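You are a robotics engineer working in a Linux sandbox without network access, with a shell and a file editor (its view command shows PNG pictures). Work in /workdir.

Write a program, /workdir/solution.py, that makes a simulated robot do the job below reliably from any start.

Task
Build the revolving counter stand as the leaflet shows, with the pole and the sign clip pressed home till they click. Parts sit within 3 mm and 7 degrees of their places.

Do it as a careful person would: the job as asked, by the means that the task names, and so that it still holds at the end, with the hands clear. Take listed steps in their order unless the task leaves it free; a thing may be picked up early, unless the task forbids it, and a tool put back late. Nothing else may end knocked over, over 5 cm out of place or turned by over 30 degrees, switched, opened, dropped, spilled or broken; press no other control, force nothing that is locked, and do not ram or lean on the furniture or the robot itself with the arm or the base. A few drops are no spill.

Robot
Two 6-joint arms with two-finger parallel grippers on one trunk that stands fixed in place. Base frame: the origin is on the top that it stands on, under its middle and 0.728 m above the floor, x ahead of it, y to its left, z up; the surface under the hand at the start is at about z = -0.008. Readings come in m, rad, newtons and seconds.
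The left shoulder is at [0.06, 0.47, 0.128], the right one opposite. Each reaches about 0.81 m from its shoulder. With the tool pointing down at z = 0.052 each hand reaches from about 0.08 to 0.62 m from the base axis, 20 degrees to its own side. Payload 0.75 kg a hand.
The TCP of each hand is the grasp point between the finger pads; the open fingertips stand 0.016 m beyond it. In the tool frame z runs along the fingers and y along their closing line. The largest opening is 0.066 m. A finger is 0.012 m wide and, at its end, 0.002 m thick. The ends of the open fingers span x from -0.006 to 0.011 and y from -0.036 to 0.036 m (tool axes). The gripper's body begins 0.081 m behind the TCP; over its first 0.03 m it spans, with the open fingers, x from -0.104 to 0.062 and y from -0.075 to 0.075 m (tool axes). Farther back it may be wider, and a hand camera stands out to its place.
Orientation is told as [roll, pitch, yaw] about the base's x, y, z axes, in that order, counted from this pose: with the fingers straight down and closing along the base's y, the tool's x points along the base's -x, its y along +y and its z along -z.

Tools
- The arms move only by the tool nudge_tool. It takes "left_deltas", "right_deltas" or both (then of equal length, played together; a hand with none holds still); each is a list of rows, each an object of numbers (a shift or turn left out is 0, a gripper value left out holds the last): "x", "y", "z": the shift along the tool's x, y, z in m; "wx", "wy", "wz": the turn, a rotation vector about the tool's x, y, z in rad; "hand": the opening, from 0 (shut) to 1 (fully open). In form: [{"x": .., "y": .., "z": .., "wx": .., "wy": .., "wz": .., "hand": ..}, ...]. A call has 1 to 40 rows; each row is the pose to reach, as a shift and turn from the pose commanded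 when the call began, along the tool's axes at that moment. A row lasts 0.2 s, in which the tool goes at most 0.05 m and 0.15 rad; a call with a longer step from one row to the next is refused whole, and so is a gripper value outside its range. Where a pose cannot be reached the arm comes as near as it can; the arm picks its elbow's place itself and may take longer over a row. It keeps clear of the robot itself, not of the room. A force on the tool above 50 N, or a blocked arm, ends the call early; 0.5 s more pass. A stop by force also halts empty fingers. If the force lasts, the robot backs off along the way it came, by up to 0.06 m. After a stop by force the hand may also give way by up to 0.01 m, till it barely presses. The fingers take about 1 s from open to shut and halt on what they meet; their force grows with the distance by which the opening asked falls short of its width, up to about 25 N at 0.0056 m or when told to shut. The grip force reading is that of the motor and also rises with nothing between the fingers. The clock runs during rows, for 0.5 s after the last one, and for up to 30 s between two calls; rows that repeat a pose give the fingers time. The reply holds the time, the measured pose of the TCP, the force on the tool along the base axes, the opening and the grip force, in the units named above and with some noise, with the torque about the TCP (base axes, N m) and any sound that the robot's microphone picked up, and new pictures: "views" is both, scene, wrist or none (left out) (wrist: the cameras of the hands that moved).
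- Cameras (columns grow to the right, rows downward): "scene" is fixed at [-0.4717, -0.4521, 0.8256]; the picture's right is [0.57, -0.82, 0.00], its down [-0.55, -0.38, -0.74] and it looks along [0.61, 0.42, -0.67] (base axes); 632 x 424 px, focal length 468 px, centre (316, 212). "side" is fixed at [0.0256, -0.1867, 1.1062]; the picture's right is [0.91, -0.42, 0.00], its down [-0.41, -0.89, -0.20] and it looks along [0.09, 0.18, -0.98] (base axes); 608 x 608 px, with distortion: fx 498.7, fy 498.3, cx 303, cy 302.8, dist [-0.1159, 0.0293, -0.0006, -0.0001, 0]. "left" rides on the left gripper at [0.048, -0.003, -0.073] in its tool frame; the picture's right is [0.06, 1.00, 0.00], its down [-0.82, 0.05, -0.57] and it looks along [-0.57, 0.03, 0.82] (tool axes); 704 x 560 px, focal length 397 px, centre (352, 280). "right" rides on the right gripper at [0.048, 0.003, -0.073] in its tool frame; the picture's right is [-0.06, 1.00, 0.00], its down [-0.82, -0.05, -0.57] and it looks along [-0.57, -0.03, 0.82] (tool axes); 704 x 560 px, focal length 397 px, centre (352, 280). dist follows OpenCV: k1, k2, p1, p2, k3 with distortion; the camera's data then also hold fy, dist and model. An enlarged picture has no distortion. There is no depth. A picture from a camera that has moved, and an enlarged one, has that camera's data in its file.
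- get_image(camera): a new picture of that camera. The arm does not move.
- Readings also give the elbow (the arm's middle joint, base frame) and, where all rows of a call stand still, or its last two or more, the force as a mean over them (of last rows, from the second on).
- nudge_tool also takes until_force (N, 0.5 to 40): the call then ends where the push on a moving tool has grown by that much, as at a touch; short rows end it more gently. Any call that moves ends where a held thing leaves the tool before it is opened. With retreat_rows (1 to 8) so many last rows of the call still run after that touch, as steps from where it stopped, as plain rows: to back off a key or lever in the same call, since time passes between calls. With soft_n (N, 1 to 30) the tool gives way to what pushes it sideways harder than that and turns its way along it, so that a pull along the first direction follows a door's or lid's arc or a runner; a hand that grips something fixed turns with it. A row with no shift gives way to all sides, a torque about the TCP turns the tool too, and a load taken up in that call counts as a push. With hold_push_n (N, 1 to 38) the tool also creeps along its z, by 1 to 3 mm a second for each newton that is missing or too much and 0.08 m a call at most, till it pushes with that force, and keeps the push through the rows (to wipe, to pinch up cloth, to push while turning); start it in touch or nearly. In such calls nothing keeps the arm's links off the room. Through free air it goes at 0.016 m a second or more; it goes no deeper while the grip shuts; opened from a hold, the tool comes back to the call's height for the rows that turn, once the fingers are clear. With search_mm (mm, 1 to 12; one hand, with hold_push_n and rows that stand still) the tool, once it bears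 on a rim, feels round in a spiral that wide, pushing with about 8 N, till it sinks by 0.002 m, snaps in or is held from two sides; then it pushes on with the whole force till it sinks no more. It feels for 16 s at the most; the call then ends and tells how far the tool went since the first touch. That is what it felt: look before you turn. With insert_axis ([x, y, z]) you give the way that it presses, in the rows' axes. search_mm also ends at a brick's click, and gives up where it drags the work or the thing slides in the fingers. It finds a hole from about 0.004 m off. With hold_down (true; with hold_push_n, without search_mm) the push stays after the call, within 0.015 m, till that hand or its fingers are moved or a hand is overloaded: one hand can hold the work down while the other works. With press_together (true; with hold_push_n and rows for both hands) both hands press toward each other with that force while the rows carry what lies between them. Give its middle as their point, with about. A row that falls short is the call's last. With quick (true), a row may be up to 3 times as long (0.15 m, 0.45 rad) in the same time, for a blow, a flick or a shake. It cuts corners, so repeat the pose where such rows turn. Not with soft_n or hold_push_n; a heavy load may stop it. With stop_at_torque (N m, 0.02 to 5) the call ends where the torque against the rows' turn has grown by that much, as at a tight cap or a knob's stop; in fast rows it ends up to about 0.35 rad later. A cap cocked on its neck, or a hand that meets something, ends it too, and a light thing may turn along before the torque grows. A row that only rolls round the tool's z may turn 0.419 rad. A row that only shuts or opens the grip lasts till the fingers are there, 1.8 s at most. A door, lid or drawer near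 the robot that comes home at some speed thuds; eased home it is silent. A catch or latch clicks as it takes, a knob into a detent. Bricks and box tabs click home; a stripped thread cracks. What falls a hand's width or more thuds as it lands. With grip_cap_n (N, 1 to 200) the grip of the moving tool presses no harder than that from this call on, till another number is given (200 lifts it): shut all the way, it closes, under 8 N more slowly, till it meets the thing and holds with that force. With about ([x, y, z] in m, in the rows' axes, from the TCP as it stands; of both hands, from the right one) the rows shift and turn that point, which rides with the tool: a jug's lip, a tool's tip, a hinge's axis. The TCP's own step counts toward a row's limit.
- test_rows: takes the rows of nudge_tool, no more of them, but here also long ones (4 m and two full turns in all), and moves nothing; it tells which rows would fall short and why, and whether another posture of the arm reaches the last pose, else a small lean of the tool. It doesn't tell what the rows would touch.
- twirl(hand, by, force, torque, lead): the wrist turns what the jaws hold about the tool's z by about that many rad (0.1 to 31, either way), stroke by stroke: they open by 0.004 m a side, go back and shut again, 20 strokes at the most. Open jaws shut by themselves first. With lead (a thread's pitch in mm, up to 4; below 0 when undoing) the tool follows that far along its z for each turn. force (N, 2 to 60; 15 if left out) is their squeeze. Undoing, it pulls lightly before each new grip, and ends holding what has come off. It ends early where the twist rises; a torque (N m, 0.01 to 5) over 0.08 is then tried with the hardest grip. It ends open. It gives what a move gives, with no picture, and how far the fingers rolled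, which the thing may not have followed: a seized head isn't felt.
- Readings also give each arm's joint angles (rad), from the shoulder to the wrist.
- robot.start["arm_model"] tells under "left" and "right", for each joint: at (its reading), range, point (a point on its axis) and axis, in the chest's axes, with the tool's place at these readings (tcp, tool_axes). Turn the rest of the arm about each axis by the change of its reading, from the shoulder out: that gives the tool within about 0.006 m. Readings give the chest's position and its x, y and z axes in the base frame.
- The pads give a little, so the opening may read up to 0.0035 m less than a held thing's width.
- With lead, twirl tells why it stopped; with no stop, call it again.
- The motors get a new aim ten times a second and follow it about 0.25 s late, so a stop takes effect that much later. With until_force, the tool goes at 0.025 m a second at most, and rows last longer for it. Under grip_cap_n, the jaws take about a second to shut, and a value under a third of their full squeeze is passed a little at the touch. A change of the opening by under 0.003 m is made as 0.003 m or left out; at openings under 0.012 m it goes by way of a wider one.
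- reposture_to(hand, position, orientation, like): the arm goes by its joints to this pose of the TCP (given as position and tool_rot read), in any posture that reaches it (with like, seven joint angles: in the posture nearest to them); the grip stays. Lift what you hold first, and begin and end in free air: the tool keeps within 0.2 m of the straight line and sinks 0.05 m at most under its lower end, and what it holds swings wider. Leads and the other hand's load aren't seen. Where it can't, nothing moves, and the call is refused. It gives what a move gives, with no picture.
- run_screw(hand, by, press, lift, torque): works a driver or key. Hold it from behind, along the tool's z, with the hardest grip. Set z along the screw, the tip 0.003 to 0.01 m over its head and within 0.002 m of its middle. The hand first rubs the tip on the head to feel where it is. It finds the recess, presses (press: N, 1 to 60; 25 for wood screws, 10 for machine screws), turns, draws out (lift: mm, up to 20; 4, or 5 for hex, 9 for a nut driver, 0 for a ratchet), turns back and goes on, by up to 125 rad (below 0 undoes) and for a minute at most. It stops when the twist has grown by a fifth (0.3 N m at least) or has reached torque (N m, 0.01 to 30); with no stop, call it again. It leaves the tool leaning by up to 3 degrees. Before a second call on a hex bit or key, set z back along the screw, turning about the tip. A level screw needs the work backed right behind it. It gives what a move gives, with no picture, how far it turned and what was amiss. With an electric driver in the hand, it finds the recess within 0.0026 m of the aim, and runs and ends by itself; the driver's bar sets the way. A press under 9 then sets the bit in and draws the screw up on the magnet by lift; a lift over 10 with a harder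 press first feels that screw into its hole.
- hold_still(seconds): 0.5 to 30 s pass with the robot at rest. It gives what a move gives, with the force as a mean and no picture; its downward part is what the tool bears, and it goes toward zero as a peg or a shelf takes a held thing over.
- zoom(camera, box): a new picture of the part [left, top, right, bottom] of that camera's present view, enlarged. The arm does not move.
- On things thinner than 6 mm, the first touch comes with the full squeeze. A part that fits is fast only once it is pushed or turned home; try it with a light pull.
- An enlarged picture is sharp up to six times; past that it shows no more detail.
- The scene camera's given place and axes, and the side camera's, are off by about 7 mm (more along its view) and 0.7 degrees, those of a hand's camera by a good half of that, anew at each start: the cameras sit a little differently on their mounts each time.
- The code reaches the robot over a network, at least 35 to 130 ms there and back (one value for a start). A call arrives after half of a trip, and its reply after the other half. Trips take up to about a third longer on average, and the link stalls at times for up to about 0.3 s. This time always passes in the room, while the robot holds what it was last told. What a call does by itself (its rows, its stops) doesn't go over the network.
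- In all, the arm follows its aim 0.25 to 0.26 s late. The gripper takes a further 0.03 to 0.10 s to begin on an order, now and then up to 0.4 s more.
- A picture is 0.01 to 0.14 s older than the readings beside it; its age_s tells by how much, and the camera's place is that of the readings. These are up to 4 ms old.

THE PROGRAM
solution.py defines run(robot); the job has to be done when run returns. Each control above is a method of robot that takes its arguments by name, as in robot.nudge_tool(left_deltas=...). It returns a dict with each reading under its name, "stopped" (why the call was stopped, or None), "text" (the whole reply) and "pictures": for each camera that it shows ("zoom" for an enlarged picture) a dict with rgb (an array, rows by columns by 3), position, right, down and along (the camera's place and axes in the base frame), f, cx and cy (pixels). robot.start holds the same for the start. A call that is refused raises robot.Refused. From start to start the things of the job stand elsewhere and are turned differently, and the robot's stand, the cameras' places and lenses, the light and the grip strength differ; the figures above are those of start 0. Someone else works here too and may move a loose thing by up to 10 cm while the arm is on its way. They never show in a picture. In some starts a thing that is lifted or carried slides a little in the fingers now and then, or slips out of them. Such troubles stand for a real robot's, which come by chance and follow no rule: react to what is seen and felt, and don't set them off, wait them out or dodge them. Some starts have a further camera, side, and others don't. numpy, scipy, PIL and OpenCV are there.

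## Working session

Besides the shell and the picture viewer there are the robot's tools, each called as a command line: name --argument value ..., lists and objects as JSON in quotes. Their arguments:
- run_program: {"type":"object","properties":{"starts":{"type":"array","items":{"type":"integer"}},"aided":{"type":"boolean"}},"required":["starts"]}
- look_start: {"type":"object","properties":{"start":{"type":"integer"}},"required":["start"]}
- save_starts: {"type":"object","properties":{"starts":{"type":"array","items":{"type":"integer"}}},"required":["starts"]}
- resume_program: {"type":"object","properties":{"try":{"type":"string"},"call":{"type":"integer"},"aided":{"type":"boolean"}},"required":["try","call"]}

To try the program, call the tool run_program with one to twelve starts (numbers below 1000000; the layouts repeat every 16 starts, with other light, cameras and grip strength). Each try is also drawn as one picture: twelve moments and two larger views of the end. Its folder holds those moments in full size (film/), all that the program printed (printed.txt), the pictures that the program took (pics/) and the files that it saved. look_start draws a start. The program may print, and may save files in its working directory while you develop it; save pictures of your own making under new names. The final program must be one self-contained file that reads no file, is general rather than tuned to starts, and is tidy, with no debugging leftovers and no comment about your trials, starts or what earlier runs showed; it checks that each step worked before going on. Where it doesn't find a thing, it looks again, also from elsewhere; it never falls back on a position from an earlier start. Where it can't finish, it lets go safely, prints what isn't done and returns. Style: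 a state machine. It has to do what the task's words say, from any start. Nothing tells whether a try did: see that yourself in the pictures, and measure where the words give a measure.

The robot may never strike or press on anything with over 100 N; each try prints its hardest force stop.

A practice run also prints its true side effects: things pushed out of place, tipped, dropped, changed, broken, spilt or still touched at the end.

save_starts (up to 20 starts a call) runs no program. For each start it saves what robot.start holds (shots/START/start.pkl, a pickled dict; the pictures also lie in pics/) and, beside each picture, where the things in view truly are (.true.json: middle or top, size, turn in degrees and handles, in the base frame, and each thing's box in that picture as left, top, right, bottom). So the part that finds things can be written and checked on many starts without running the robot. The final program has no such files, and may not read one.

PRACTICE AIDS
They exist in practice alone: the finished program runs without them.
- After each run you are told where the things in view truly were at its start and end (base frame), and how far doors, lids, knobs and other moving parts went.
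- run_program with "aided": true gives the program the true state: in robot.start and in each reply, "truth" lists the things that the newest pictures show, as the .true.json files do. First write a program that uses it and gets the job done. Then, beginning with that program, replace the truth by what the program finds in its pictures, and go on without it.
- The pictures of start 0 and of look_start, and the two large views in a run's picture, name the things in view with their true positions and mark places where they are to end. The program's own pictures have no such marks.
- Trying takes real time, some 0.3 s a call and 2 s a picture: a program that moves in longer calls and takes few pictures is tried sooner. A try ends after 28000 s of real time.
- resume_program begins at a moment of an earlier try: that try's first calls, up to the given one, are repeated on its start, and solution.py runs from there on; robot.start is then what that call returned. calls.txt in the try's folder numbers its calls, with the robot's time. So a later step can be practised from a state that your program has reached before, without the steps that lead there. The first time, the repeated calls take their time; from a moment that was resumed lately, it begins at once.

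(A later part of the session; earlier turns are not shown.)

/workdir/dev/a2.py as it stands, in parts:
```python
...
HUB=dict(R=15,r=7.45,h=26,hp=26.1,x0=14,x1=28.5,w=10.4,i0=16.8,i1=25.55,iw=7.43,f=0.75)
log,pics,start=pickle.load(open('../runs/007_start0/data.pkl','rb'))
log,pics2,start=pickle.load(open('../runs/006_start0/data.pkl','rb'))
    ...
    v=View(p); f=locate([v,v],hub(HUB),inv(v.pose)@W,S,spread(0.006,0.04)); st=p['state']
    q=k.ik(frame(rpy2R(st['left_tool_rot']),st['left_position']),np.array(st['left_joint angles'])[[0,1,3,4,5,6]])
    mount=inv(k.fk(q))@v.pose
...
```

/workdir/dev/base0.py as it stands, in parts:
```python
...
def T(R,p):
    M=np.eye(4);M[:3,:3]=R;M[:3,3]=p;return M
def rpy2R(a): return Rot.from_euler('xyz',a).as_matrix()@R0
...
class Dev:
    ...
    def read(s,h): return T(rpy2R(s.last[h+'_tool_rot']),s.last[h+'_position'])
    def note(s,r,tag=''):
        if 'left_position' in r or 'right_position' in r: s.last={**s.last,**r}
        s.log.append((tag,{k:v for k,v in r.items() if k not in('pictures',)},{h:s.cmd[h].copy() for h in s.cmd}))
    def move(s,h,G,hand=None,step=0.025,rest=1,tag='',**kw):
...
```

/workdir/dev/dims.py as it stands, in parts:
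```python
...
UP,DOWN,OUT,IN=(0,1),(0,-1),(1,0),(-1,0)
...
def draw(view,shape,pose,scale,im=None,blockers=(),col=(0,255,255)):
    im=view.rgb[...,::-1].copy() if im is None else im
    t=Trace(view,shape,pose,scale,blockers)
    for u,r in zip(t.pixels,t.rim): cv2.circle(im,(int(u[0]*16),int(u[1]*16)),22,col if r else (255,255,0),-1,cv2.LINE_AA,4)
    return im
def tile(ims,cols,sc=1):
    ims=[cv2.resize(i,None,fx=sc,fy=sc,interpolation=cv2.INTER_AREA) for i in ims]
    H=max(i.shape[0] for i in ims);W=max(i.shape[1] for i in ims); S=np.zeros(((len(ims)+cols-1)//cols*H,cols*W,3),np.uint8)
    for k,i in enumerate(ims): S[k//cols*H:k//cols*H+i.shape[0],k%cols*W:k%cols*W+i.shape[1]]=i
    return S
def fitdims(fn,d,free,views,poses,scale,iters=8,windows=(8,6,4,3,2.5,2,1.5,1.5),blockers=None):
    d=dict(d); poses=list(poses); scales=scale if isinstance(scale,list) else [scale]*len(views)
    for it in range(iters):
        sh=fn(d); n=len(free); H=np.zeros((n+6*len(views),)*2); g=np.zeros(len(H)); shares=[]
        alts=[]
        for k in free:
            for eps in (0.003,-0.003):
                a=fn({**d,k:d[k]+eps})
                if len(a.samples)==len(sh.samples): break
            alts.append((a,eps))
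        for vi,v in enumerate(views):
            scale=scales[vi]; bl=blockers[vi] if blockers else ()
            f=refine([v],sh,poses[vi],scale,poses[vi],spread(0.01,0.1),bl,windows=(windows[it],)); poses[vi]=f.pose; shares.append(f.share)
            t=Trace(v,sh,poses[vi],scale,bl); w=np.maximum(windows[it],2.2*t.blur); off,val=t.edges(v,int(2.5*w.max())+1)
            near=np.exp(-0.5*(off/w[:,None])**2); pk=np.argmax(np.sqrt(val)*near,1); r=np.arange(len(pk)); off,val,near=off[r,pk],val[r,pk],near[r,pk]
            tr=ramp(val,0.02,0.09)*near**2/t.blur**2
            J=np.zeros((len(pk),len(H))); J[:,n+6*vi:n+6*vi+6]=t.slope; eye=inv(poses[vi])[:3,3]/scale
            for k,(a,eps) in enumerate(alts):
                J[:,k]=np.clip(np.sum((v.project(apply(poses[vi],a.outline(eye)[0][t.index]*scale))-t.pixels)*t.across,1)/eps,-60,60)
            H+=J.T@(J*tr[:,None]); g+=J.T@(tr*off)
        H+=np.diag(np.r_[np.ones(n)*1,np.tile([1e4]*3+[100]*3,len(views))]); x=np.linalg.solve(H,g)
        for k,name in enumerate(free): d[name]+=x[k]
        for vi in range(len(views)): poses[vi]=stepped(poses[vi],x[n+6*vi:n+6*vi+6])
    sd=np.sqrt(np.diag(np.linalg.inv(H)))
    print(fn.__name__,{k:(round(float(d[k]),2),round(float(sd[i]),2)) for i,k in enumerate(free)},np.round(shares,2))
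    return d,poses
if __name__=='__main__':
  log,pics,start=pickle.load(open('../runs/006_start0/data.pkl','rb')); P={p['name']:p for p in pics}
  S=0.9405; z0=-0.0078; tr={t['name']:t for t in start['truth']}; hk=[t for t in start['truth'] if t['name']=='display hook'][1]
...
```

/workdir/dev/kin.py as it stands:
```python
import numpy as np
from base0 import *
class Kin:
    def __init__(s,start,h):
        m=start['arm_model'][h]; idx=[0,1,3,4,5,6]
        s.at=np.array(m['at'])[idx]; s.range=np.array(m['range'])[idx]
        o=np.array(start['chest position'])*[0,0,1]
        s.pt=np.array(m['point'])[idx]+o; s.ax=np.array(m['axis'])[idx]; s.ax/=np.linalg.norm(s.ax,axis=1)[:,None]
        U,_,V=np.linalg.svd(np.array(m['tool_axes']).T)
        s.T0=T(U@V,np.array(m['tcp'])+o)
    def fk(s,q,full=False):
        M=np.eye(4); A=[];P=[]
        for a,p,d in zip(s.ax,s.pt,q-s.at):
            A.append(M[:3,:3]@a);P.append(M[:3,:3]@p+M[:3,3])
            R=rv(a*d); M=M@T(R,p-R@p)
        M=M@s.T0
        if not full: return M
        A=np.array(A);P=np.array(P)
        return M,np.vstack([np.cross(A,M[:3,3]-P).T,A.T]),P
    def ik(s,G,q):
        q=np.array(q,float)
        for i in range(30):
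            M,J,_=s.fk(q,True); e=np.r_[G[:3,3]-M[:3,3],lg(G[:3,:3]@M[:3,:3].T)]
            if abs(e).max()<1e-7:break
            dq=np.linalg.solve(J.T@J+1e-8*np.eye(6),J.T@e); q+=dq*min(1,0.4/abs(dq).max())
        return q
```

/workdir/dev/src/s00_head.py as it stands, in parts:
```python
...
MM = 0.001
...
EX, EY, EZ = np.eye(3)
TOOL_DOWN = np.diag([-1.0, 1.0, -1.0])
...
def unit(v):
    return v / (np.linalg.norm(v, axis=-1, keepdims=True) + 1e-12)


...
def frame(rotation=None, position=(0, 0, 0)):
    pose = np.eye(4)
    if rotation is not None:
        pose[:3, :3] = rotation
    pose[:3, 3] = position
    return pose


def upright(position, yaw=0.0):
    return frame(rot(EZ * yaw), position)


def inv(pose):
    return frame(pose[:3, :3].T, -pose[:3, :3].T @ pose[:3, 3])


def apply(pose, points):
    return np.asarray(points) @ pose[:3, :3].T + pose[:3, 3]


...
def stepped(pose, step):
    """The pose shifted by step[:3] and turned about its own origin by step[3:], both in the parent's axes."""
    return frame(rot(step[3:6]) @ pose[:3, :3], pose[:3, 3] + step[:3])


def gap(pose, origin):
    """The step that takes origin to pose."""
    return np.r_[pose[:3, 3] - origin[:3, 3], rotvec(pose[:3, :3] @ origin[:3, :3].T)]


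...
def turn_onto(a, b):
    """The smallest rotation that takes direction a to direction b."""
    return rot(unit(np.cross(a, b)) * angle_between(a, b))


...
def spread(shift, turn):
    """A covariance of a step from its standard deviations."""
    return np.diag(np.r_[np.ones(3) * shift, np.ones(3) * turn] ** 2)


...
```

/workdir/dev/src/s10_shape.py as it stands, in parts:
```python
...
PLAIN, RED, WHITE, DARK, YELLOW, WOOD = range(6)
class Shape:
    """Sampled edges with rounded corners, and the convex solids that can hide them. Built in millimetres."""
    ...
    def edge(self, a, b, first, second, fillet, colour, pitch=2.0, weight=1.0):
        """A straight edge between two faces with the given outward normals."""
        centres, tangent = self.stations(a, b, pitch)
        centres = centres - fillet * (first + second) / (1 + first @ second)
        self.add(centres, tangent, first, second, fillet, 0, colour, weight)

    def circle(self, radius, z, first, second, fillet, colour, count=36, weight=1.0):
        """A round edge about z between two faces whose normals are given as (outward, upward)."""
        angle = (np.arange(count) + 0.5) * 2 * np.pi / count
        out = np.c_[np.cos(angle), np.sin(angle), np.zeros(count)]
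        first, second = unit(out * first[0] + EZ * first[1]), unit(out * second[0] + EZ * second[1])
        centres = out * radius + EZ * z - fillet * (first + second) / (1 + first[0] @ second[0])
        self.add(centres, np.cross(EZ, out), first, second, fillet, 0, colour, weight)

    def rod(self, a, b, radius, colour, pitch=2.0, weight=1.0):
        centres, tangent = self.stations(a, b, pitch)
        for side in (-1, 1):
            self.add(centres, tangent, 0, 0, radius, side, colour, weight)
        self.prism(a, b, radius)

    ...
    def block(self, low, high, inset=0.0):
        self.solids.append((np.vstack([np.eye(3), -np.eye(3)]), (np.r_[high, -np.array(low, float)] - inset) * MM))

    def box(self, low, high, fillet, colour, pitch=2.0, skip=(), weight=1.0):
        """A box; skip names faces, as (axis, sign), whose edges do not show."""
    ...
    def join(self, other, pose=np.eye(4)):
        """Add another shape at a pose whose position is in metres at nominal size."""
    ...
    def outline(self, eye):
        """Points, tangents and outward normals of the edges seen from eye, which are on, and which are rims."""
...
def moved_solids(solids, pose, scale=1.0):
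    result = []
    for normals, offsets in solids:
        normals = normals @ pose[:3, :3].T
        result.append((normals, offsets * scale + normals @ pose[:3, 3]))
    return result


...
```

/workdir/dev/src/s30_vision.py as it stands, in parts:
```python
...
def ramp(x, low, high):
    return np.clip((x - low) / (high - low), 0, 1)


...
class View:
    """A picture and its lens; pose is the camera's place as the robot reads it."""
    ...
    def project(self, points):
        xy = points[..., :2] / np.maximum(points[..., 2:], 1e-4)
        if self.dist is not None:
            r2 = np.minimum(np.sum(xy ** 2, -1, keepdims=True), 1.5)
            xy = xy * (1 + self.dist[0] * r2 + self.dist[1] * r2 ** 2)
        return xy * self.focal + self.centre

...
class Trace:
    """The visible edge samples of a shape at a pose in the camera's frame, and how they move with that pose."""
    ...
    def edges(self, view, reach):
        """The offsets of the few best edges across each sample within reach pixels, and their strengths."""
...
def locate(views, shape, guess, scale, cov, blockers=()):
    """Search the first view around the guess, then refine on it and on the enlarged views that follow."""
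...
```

View /workdir/dev/m.png

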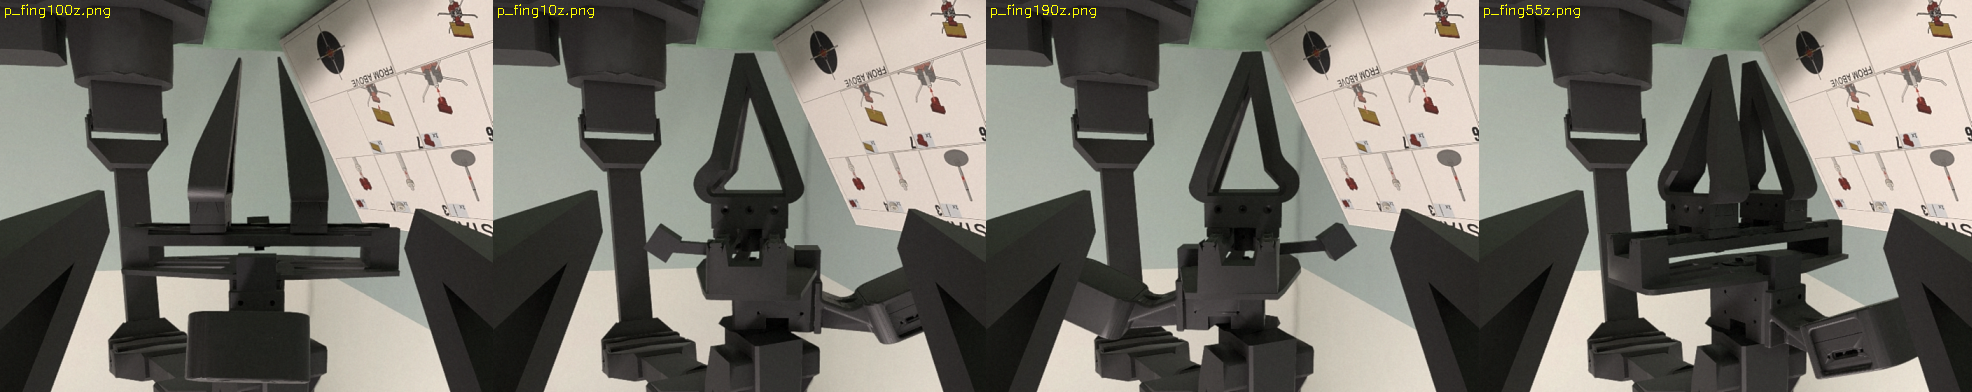

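```bash
cd /workdir/dev; cat > a4.py <<'E'
from dims import *
from kin import rpy2R
def finger(d,w):
    s=Shape()
    for sg in(-1,1):
        def c(x,y,back): # x: near/far, y: inner/outer
            return np.array([d['xn']+d['cn']*back if x else d['xf']-d['cf']*back, sg*(w/2+d['y0']+(d['t']+d['b']*back if y else d['a']*back)),16-back])
        nin=unit(np.array([0,-sg,-d['a']])); nout=unit(np.array([0,sg,d['b']])); nn=unit(np.array([1,0,d['cn']])); nf=unit(np.array([-1,0,d['cf']]))
        s.edge(c(1,1,0.5),c(1,1,30),nn,nout,0,DARK,1); s.edge(c(0,0,0.5),c(0,0,40),nf,nin,0,DARK,1.5); s.edge(c(0,0,0),c(1,0,0),EZ,nin,0,DARK,0.7); 
    return s
d=dict(xn=9,xf=-2,cn=0.22,cf=0.35,y0=0,t=1.2,a=0.06,b=0.44)
V=[]
for s in range(16):
    st=pickle.load(open(f'../shots/{s}/start.pkl','rb'))
    for h in('left','right'):
        v=View(st['pictures'][h]); V.append((v,inv(v.pose)@frame(rpy2R(st[h+'_tool_rot']),st[h+'_position']),st[h+'_width']*1e3,(s,h)))
log,pics,start=pickle.load(open('../runs/006_start0/data.pkl','rb'))
for p in pics:
    if p['name'] in('fl0.6','fr0.6','fl0.3','fr0.3'):
        h=p['cam'];st=p['state'];v=View(p);V.append((v,inv(v.pose)@frame(rpy2R(st[h+'_tool_rot']),st[h+'_position']),st[h+'_width']*1e3,(0,h)))
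poses={}
for v,g,w,key in V:
    if key in poses: continue
    f=locate([v],finger(d,w),g,1,spread(0.004,0.01)); poses[key]=f.pose; print(round(f.share,2),end=' ')
keys=list(poses); free=list(d); n=len(free); pri={k:g for v,g,w,k in V}
for win in [5,4,3,3,2,2,1.5,1.5,1.5]:
    H=np.zeros((n+6*len(keys),)*2); G=np.zeros(len(H)); sh=[]
    for v,g,w,key in V:
        S=finger(d,w); P=poses[key]; t=Trace(v,S,P,1); off,val=t.edges(v,int(2.5*win)+1); near=np.exp(-0.5*(off/win)**2); pk=np.argmax(np.sqrt(val)*near,1); r=np.arange(len(pk)); off,val,near=off[r,pk],val[r,pk],near[r,pk]
        tr=ramp(val,0.02,0.09)*near**2/0.5**2/5; J=np.zeros((len(pk),len(H))); i=n+6*keys.index(key); J[:,i:i+6]=t.slope
        for k,nm in enumerate(free):
            a=finger({**d,nm:d[nm]+1e-5},w); J[:,k]=np.sum((v.project(apply(P,a.outline(inv(P)[:3,3])[0][t.index]))-t.pixels)*t.across,1)/1e-5
        H+=J.T@(J*tr[:,None]); G+=J.T@(tr*off); sh.append(np.mean(abs(off)<1))
    for j,key in enumerate(keys):
        i=n+6*j; I=np.linalg.inv(spread(0.003,0.005)); H[i:i+6,i:i+6]+=I; G[i:i+6]-=I@gap(poses[key],pri[key])
    d0=dict(xn=9,xf=-2,cn=0.22,cf=0.35,y0=0,t=1.2,a=0.06,b=0.44); sd=dict(xn=3,xf=3,cn=0.01,cf=0.01,y0=1,t=1,a=0.02,b=0.02)
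    for k,nm in enumerate(free): H[k,k]+=1/sd[nm]**2; G[k]-=(d[nm]-d0[nm])/sd[nm]**2
    x=np.linalg.solve(H,G)
    for k,nm in enumerate(free): d[nm]+=x[k]
    for j,key in enumerate(keys): poses[key]=stepped(poses[key],x[n+6*j:n+6*j+6])
print({k:round(float(v),3) for k,v in d.items()},np.sqrt(np.diag(np.linalg.inv(H)))[:n],np.round(sh,2))
E=np.array([gap(pri[k]@inv(poses[k]),np.eye(4)) for k in keys]); E=np.c_[E[:,:3]*1e3,np.degrees(E[:,3:])]
print(E[:4].round(2),'mean',E.mean(0).round(2),'sd',E.std(0).round(2),'max',abs(E).max(0).round(1))
cv2.imwrite('m.png',tile([draw(v,finger(d,w),poses[k],1)[120:420,100:620] for v,g,w,k in [V[0],V[11],V[-1]]],3,1))
E
python3 a4.py
cat > a5.py <<'E'
from dims import *
from kin import rpy2R
def hook(d):
    s=Shape()
    s.box((-d['a'],-d['w'],0),(d['a'],d['w'],d['h']),d['f'],DARK)
    s.box((d['tx']-d['ta'],-d['tw'],-d['tl']),(d['tx']+d['ta'],d['tw'],0),d['tf'],DARK,skip=[(2,1)])
    s.rod((d['a']+1,0,d['z0']),(d['x1']-2,0,d['z1']),d['r'],WHITE,3); 
    t=unit(np.array([d['x2']-d['x1'],0,d['z2']-d['z1']])); s.rod(np.array((d['x1'],0,d['z1']))+2*t,(d['x2'],0,d['z2']),d['r'],WHITE,1.5);c=Shape(); c.circle(d['r'],0,UP,OUT,0,WHITE,12); s.join(c,frame(turn_onto(EZ,t),np.array([d['x2'],0,d['z2']])*MM))
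    return s
def clip(d):
    s=Shape()
    s.circle(d['R'],d['hc'],UP,OUT,d['fc'],RED); s.circle(d['R'],0,DOWN,OUT,0,RED); s.rod((0,0,0),(0,0,d['hc']),d['R'],RED); s.circle(d['m'],0,DOWN,(-1,-1),0,RED)
    s.box((-d['l'],-d['w'],d['z0']),(d['l'],d['w'],d['h']),d['f'],RED,skip=[(2,1)]); s.solids.pop()
    s.block((-d['l'],-d['w'],d['z0']),(d['l'],d['w'],d['zs']),0.45)
    for y0,y1 in((d['g'],d['w']),(-d['w'],-d['g'])):
        b=Shape(); b.box((-d['l'],y0,d['zs']),(d['l'],y1,d['h']),d['f'],RED,skip=[(2,-1)])
        b.samples=b.samples[(abs(b.samples[:,5])<0.5)|(abs(b.samples[:,1])<0.0035)]; s.join(b)
    for x in(-1,1): s.edge((x*d['l'],-1,d['zs']),(x*d['l'],1,d['zs']),EX*x,EZ,d['f'],RED,0.6)
    return s
def card(d):
    s=Shape(); s.box((-d['l'],-d['t'],0),(d['l'],d['t'],d['h']),0.1,YELLOW,3)
    for y in(-1,1):
        s.edge((-d['l']+2,y*d['t'],d['s']),(d['l']-2,y*d['t'],d['s']),EY*y,EY*y,0,YELLOW,3)
    return s
log,pics,start=pickle.load(open('../runs/007_start0/data.pkl','rb')); P={p['name']:p for p in pics}
log,pics,start=pickle.load(open('../runs/006_start0/data.pkl','rb')); P0={p['name']:p for p in pics}
S=0.9405; ims=[]
def held(n,off,yaw):
    st=P[n]['state']; return frame(rpy2R(st['right_tool_rot']),st['right_position'])@frame(TOOL_DOWN)@upright(off,yaw)
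jobs=[(clip,dict(R=12.5,hc=21,fc=1,l=22,g=1.55,w=5.5,z0=20,h=37.5,f=0.7,m=8.3,zs=23),['R','hc','fc','h','g','w','z0','f','m','zs'],['clip10z','clip100z','clipunderz'],(0,0,-0.034),0,'clip',5,upright([0.164,-0.162,-0.0078],np.radians(-83))),
(hook,dict(a=7,w=9,h=18,f=1.5,r=2.2,z0=9,x1=78,z1=9,x2=89,z2=18.5,tx=0,ta=3.9,tw=7,tl=19.5,tf=0.8),['a','h','f','r','z0','x1','z1','x2','z2','tx','ta','tw','tl','tf'],['hook10z','hook100z','hooksidez'],(0.003,0,-0.015),0,'hook',0,None),
(card,dict(l=55,t=1.25,h=66,s=58),['t','h','s'],['card10z','card100z','card190z'],(0,0,-0.06),0,'card',0,None)]
for fn,d,free,names,off,yaw,nm,n,W in jobs:
    views=[];poses=[]
    for k in names:
        v=View(P[k]); f=locate([v,v],fn(d),inv(v.pose)@held(k,off,yaw),S,spread(0.008,0.04)); views.append(v); poses.append(f.pose); print(k,round(f.share,2),end=' ')
    for i in range(n):
        v=View(P0[f'{nm}{i}z']); f=locate([v,v],fn(d),inv(v.pose)@W,S,spread(0.006,0.03)); views.append(v); poses.append(f.pose)
    d,poses=fitdims(fn,d,free,views,poses,S,windows=(5,4,3,3,2.5,2,1.5,1.5))
    ims+=[draw(v,fn(d),p,S)[100:500,120:680] for v,p in list(zip(views,poses))[:3]]
cv2.imwrite('m2.png',tile(ims,3,0.9))
E
python3 a5.py
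```

```text
0.67 0.7 0.61 0.66 0.67 0.7 0.59 0.62 0.68 0.68 0.61 0.62 0.62 0.68 0.67 0.64 0.61 0.69 0.64 0.67 0.67 0.66 0.61 0.66 0.67 0.67 0.68 0.68 0.6 0.69 0.61 0.59 {'xn': 8.377, 'xf': -1.515, 'cn': 0.205, 'cf': 0.352, 'y0': 0.148, 't': 1.837, 'a': 0.095, 'b': 0.425} [0.5204 0.5183 0.0033 0.0043 0.0391 0.2604 0.0021 0.0107] [1.   1.   0.99 1.   1.   1.   0.99 1.   1.   1.   1.   0.99 1.   1.   1.   0.99 1.   1.   0.98 1.   1.   1.   1.   0.97 1.   0.98 1.   0.99 1.   1.   1.   0.99 0.95 1.   0.99 0.99]
[[-1.22 -3.13 -7.46  0.14  0.28 -0.03]
 [ 0.95  0.88 -5.64  0.04 -0.09  0.32]
 [-2.01 -2.51  1.3   0.17  0.16 -0.55]
 [-0.97 -2.54  9.53  0.26 -0.06 -0.09]] mean [-0.32 -0.06 -0.   -0.01 -0.    0.03] sd [2.16 2.45 4.81 0.16 0.18 0.31] max [5.1 4.2 9.5 0.4 0.4 0.7]
clip10z 0.71 clip100z 0.63 clipunderz 0.78 clip {'R': (12.4, 0.01), 'hc': (20.82, 0.03), 'fc': (1.94, 0.09), 'h': (37.16, 0.04), 'g': (1.51, 0.01), 'w': (5.47, 0.01), 'z0': (19.58, 0.03), 'f': (0.79, 0.03), 'm': (8.31, 0.02), 'zs': (22.41, 0.04)} [0.8  0.69 0.83 0.85 0.83 0.93 0.92 0.88]
hook10z 0.62 hook100z 0.67 hooksidez 0.73 hook {'a': (7.43, 0.09), 'h': (17.55, 0.15), 'f': (2.61, 0.78), 'r': (2.19, 0.01), 'z0': (9.8, 0.08), 'x1': (79.29, 0.46), 'z1': (9.65, 0.33), 'x2': (90.41, 0.56), 'z2': (19.82, 0.39), 'tx': (0.06, 0.14), 'ta': (4.09, 0.04), 'tw': (6.89, 0.04), 'tl': (18.09, 0.26), 'tf': (3.23, 0.98)} [0.74 0.8  0.79]
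card10z 0.76 card100z 0.96 card190z 0.78 card {'t': (1.26, 0.02), 'h': (65.55, 0.04), 's': (58.01, 0.04)} [0.88 0.97 0.89]
```

View /workdir/dev/m.png

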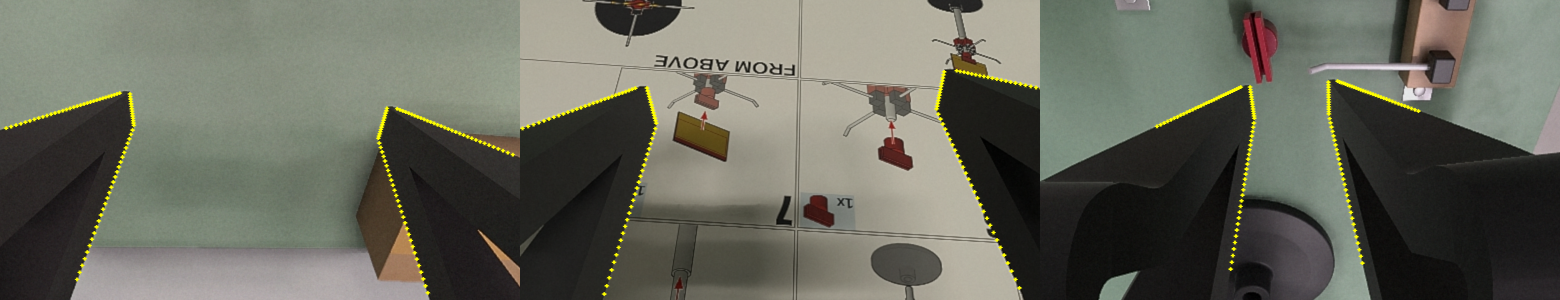

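View /workdir/dev/m2.png

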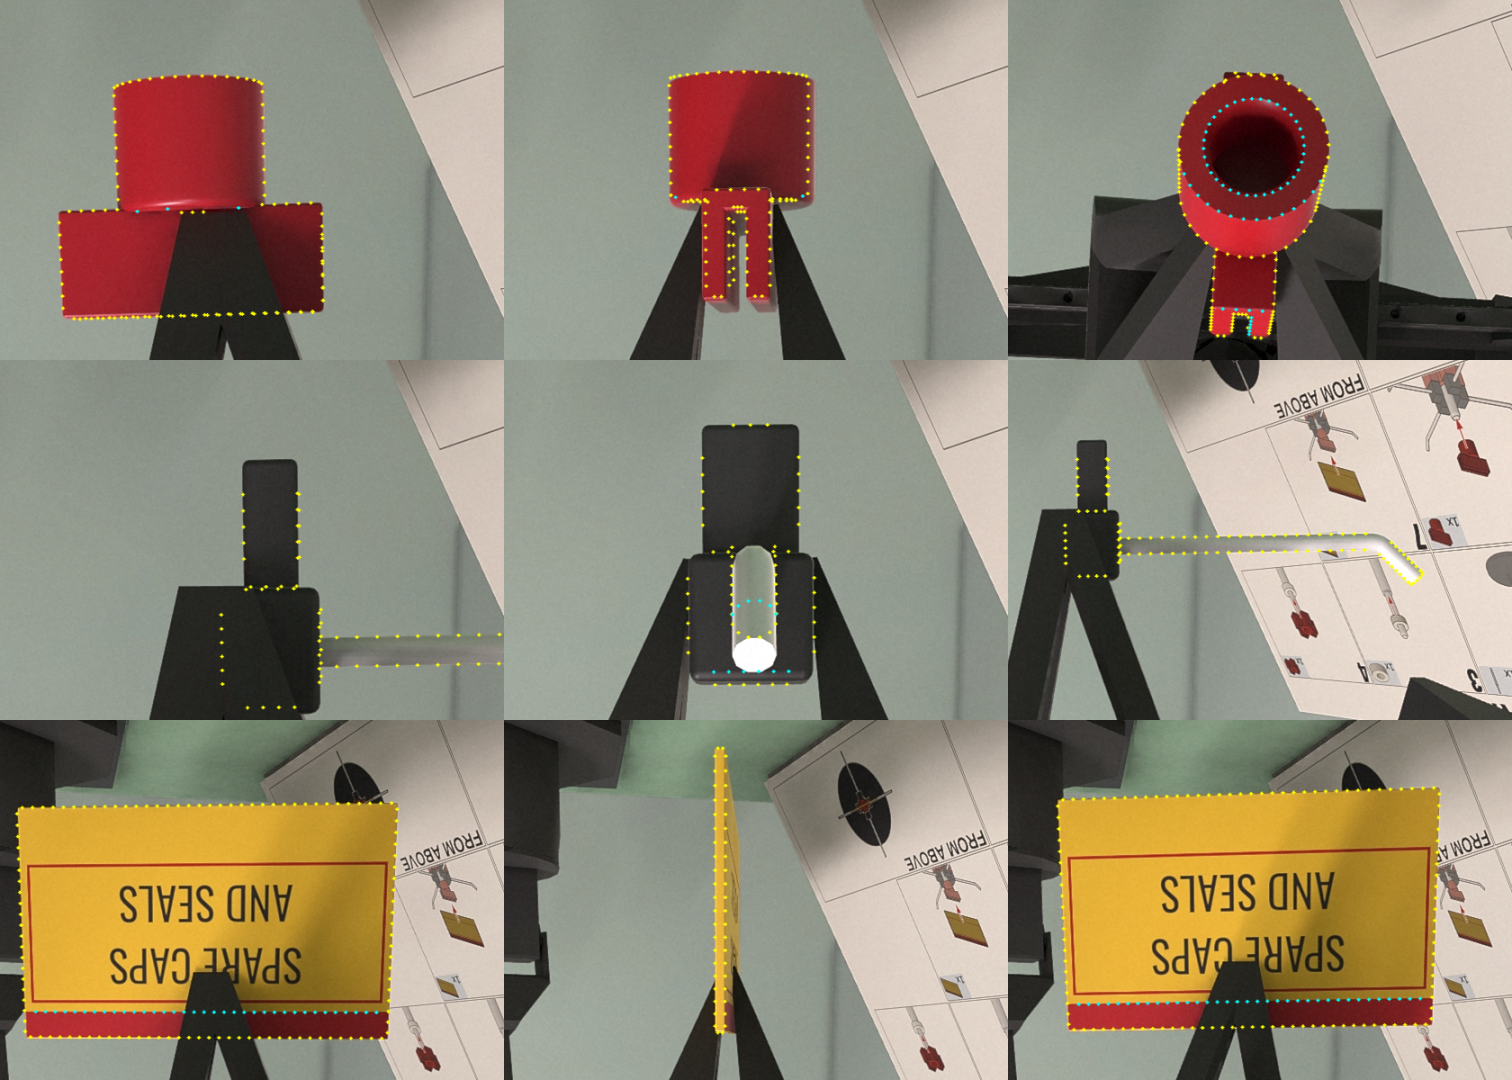

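```bash
cd /workdir/dev; sed -i "s|tr=ramp(val,0.02,0.09)\*near\*\*2/t.blur\*\*2|tr=ramp(val,0.02,0.09)*near**2/t.blur**2*np.where(t.rim,1,0.15)|" dims.py
cat > a6.py <<'E'
exec(open('a5.py').read().split('jobs=')[0])
def pole(d):
    s=Shape(); L=250
    s.rod((0,0,d['c0']),(0,0,d['z1']),d['r0'],PLAIN); s.rod((0,0,d['z1']),(0,0,d['z2']),10,PLAIN,4); s.rod((0,0,d['z2']),(0,0,L-d['c2']),d['r2'],PLAIN,3)
    s.circle(d['e0'],0,DOWN,(1,-0.6),0,PLAIN,24); s.circle(10,d['z1'],DOWN,OUT,0,PLAIN,24); s.circle(10,d['z2'],UP,OUT,0,PLAIN,24); s.circle(d['e2'],L,UP,(1,0.6),0,PLAIN,24)
    for r0,z0,r1,z1 in((d['e0'],0,d['r0'],d['c0']),(d['r2'],L-d['c2'],d['e2'],L)):
        pass
    return s
def fing(pose,w):
    out=[]
    for sg in(-1,1):
        N=np.array([[0,-sg,-0.095],[0,sg,0.425],[1,0,0.205],[-1,0,0.352],[0,0,1]]); pts=np.array([[0,sg*(w/2),16],[0,sg*(w/2+2.5),16],[9.5,0,16],[-2.5,0,16],[0,0,17]])*MM
        out.append((N,np.sum(N*pts,1)))
    return moved_solids(out,pose)
def blk(x0,x1,y0,y1,z0,z1,pose):
    s=Shape(); s.block((x0,y0,z0),(x1,y1,z1)); return moved_solids(s.solids,pose,S)
H0=dict(a=7,w=9,h=18,f=1.5,r=2.2,z0=9.8,x1=79,z1=9.8,x2=90,z2=19.5,tx=0,ta=4,tw=7,tl=18.5,tf=0.9)
views=[];poses=[];bl=[]
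for k in ['hook10z','hook100z','hooksidez']:
    v=View(P[k]); f=locate([v,v],hook(H0),inv(v.pose)@held(k,(0.003,0,-0.015),0),S,spread(0.008,0.04)); views.append(v); poses.append(f.pose); bl.append(blk(-20,3,9.3,15,-1,30,f.pose))
for i in range(6):
    v=View(P0[f'hook{i}z']); g=inv(v.pose)@upright([0.0475,-0.1933,0.0155],-0.017); f=locate([v,v],hook(H0),g,S,spread(0.006,0.03),blk(-30,30,-30,30,-30,-0.3,g)); views.append(v); poses.append(f.pose); bl.append(blk(-30,30,-30,30,-30,-0.3,f.pose))
for it in range(2):
  H0,poses=fitdims(hook,H0,['a','h','r','z0','x1','z1','x2','z2','tx','ta','tw','tl'],views,poses,S,windows=(6,5,4,3,2.5,2,1.5,1.5),blockers=bl)
ims+=[draw(views[i],hook(H0),poses[i],S,blockers=bl[i])[100:500,120:680] for i in(1,2,5)]
C0=dict(R=12.5,hc=22,fc=1.5,l=22,g=1.5,w=5.5,z0=19.5,h=37,f=0.8,m=8.3,zs=22.4); views=[];poses=[]
for k in ['clip10z','clip100z','clipunderz']:
    v=View(P[k]); f=locate([v,v],clip(C0),inv(v.pose)@held(k,(0,0,-0.034),0),S,spread(0.008,0.04)); views.append(v); poses.append(f.pose)
for i in range(5):
    v=View(P0[f'clip{i}z']); f=locate([v,v],clip(C0),inv(v.pose)@upright([0.164,-0.162,-0.0078],np.radians(-83)),S,spread(0.006,0.03)); views.append(v); poses.append(f.pose)
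for it in range(2): C0,poses=fitdims(clip,C0,['R','hc','h','g','w','z0','m','zs'],views,poses,S,windows=(8,6,4,3,2.5,2,1.5,1.5))
ims+=[draw(views[i],clip(C0),poses[i],S)[100:500,120:680] for i in(1,4,5)]
log,pics,start=pickle.load(open('../runs/005_start0/data.pkl','rb')); P5={p['name']:p for p in pics}
D=dict(r0=8,c0=2.5,e0=6.5,z1=32,z2=166,r2=7,c2=2.5,e2=5.5); views=[];poses=[]
for k in ['pole_f','pole_i','pole_j','pole_b','pole_d']:
    v=View(P5[k]); st=P5[k]['state']; g=frame(rpy2R(st['left_tool_rot']),st['left_position'])@frame(TOOL_DOWN)@upright((0,0,-0.205))
    f=locate([v,v],pole(D),inv(v.pose)@g,S,spread(0.008,0.02)); views.append(v); poses.append(f.pose)
D,poses=fitdims(pole,D,['r0','e0','z1','z2','r2','e2'],views,poses,S,windows=(8,6,4,3,2.5,2,1.5,1.5))
ims+=[draw(views[i],pole(D),poses[i],S)[40:440,120:680] for i in(0,2,3)]
cv2.imwrite('m2.png',tile(ims,3,0.9))
E
python3 a6.py
```

```text
hook {'a': (7.1, 0.03), 'h': (17.92, 0.04), 'r': (2.22, 0.01), 'z0': (9.49, 0.08), 'x1': (79.01, 0.16), 'z1': (9.41, 0.17), 'x2': (90.18, 0.14), 'z2': (19.4, 0.19), 'tx': (0.12, 0.07), 'ta': (3.93, 0.02), 'tw': (6.89, 0.02), 'tl': (17.78, 0.05)} [0.72 0.88 0.88 0.84 0.83 0.86 0.86 0.74 0.88]
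hook {'a': (7.1, 0.03), 'h': (17.92, 0.04), 'r': (2.22, 0.01), 'z0': (9.49, 0.08), 'x1': (79.01, 0.16), 'z1': (9.41, 0.17), 'x2': (90.18, 0.14), 'z2': (19.4, 0.19), 'tx': (0.12, 0.07), 'ta': (3.93, 0.02), 'tw': (6.89, 0.02), 'tl': (17.78, 0.05)} [0.72 0.88 0.88 0.84 0.83 0.86 0.86 0.76 0.88]
clip {'R': (12.42, 0.01), 'hc': (20.33, 0.03), 'h': (37.22, 0.03), 'g': (1.52, 0.01), 'w': (5.51, 0.01), 'z0': (19.64, 0.03), 'm': (8.32, 0.03), 'zs': (23.36, 0.06)} [0.8  0.8  0.85 0.91 0.84 0.93 0.91 0.88]
clip {'R': (12.42, 0.01), 'hc': (20.33, 0.03), 'h': (37.22, 0.03), 'g': (1.52, 0.01), 'w': (5.51, 0.01), 'z0': (19.64, 0.03), 'm': (8.32, 0.03), 'zs': (23.36, 0.06)} [0.8  0.8  0.85 0.91 0.84 0.93 0.91 0.88]
pole {'r0': (7.85, 0.03), 'e0': (6.75, 0.33), 'z1': (32.04, 0.15), 'z2': (169.59, 0.2), 'r2': (7.02, 0.02), 'e2': (5.19, 0.04)} [0.64 0.76 0.39 0.75 0.8 ]
```

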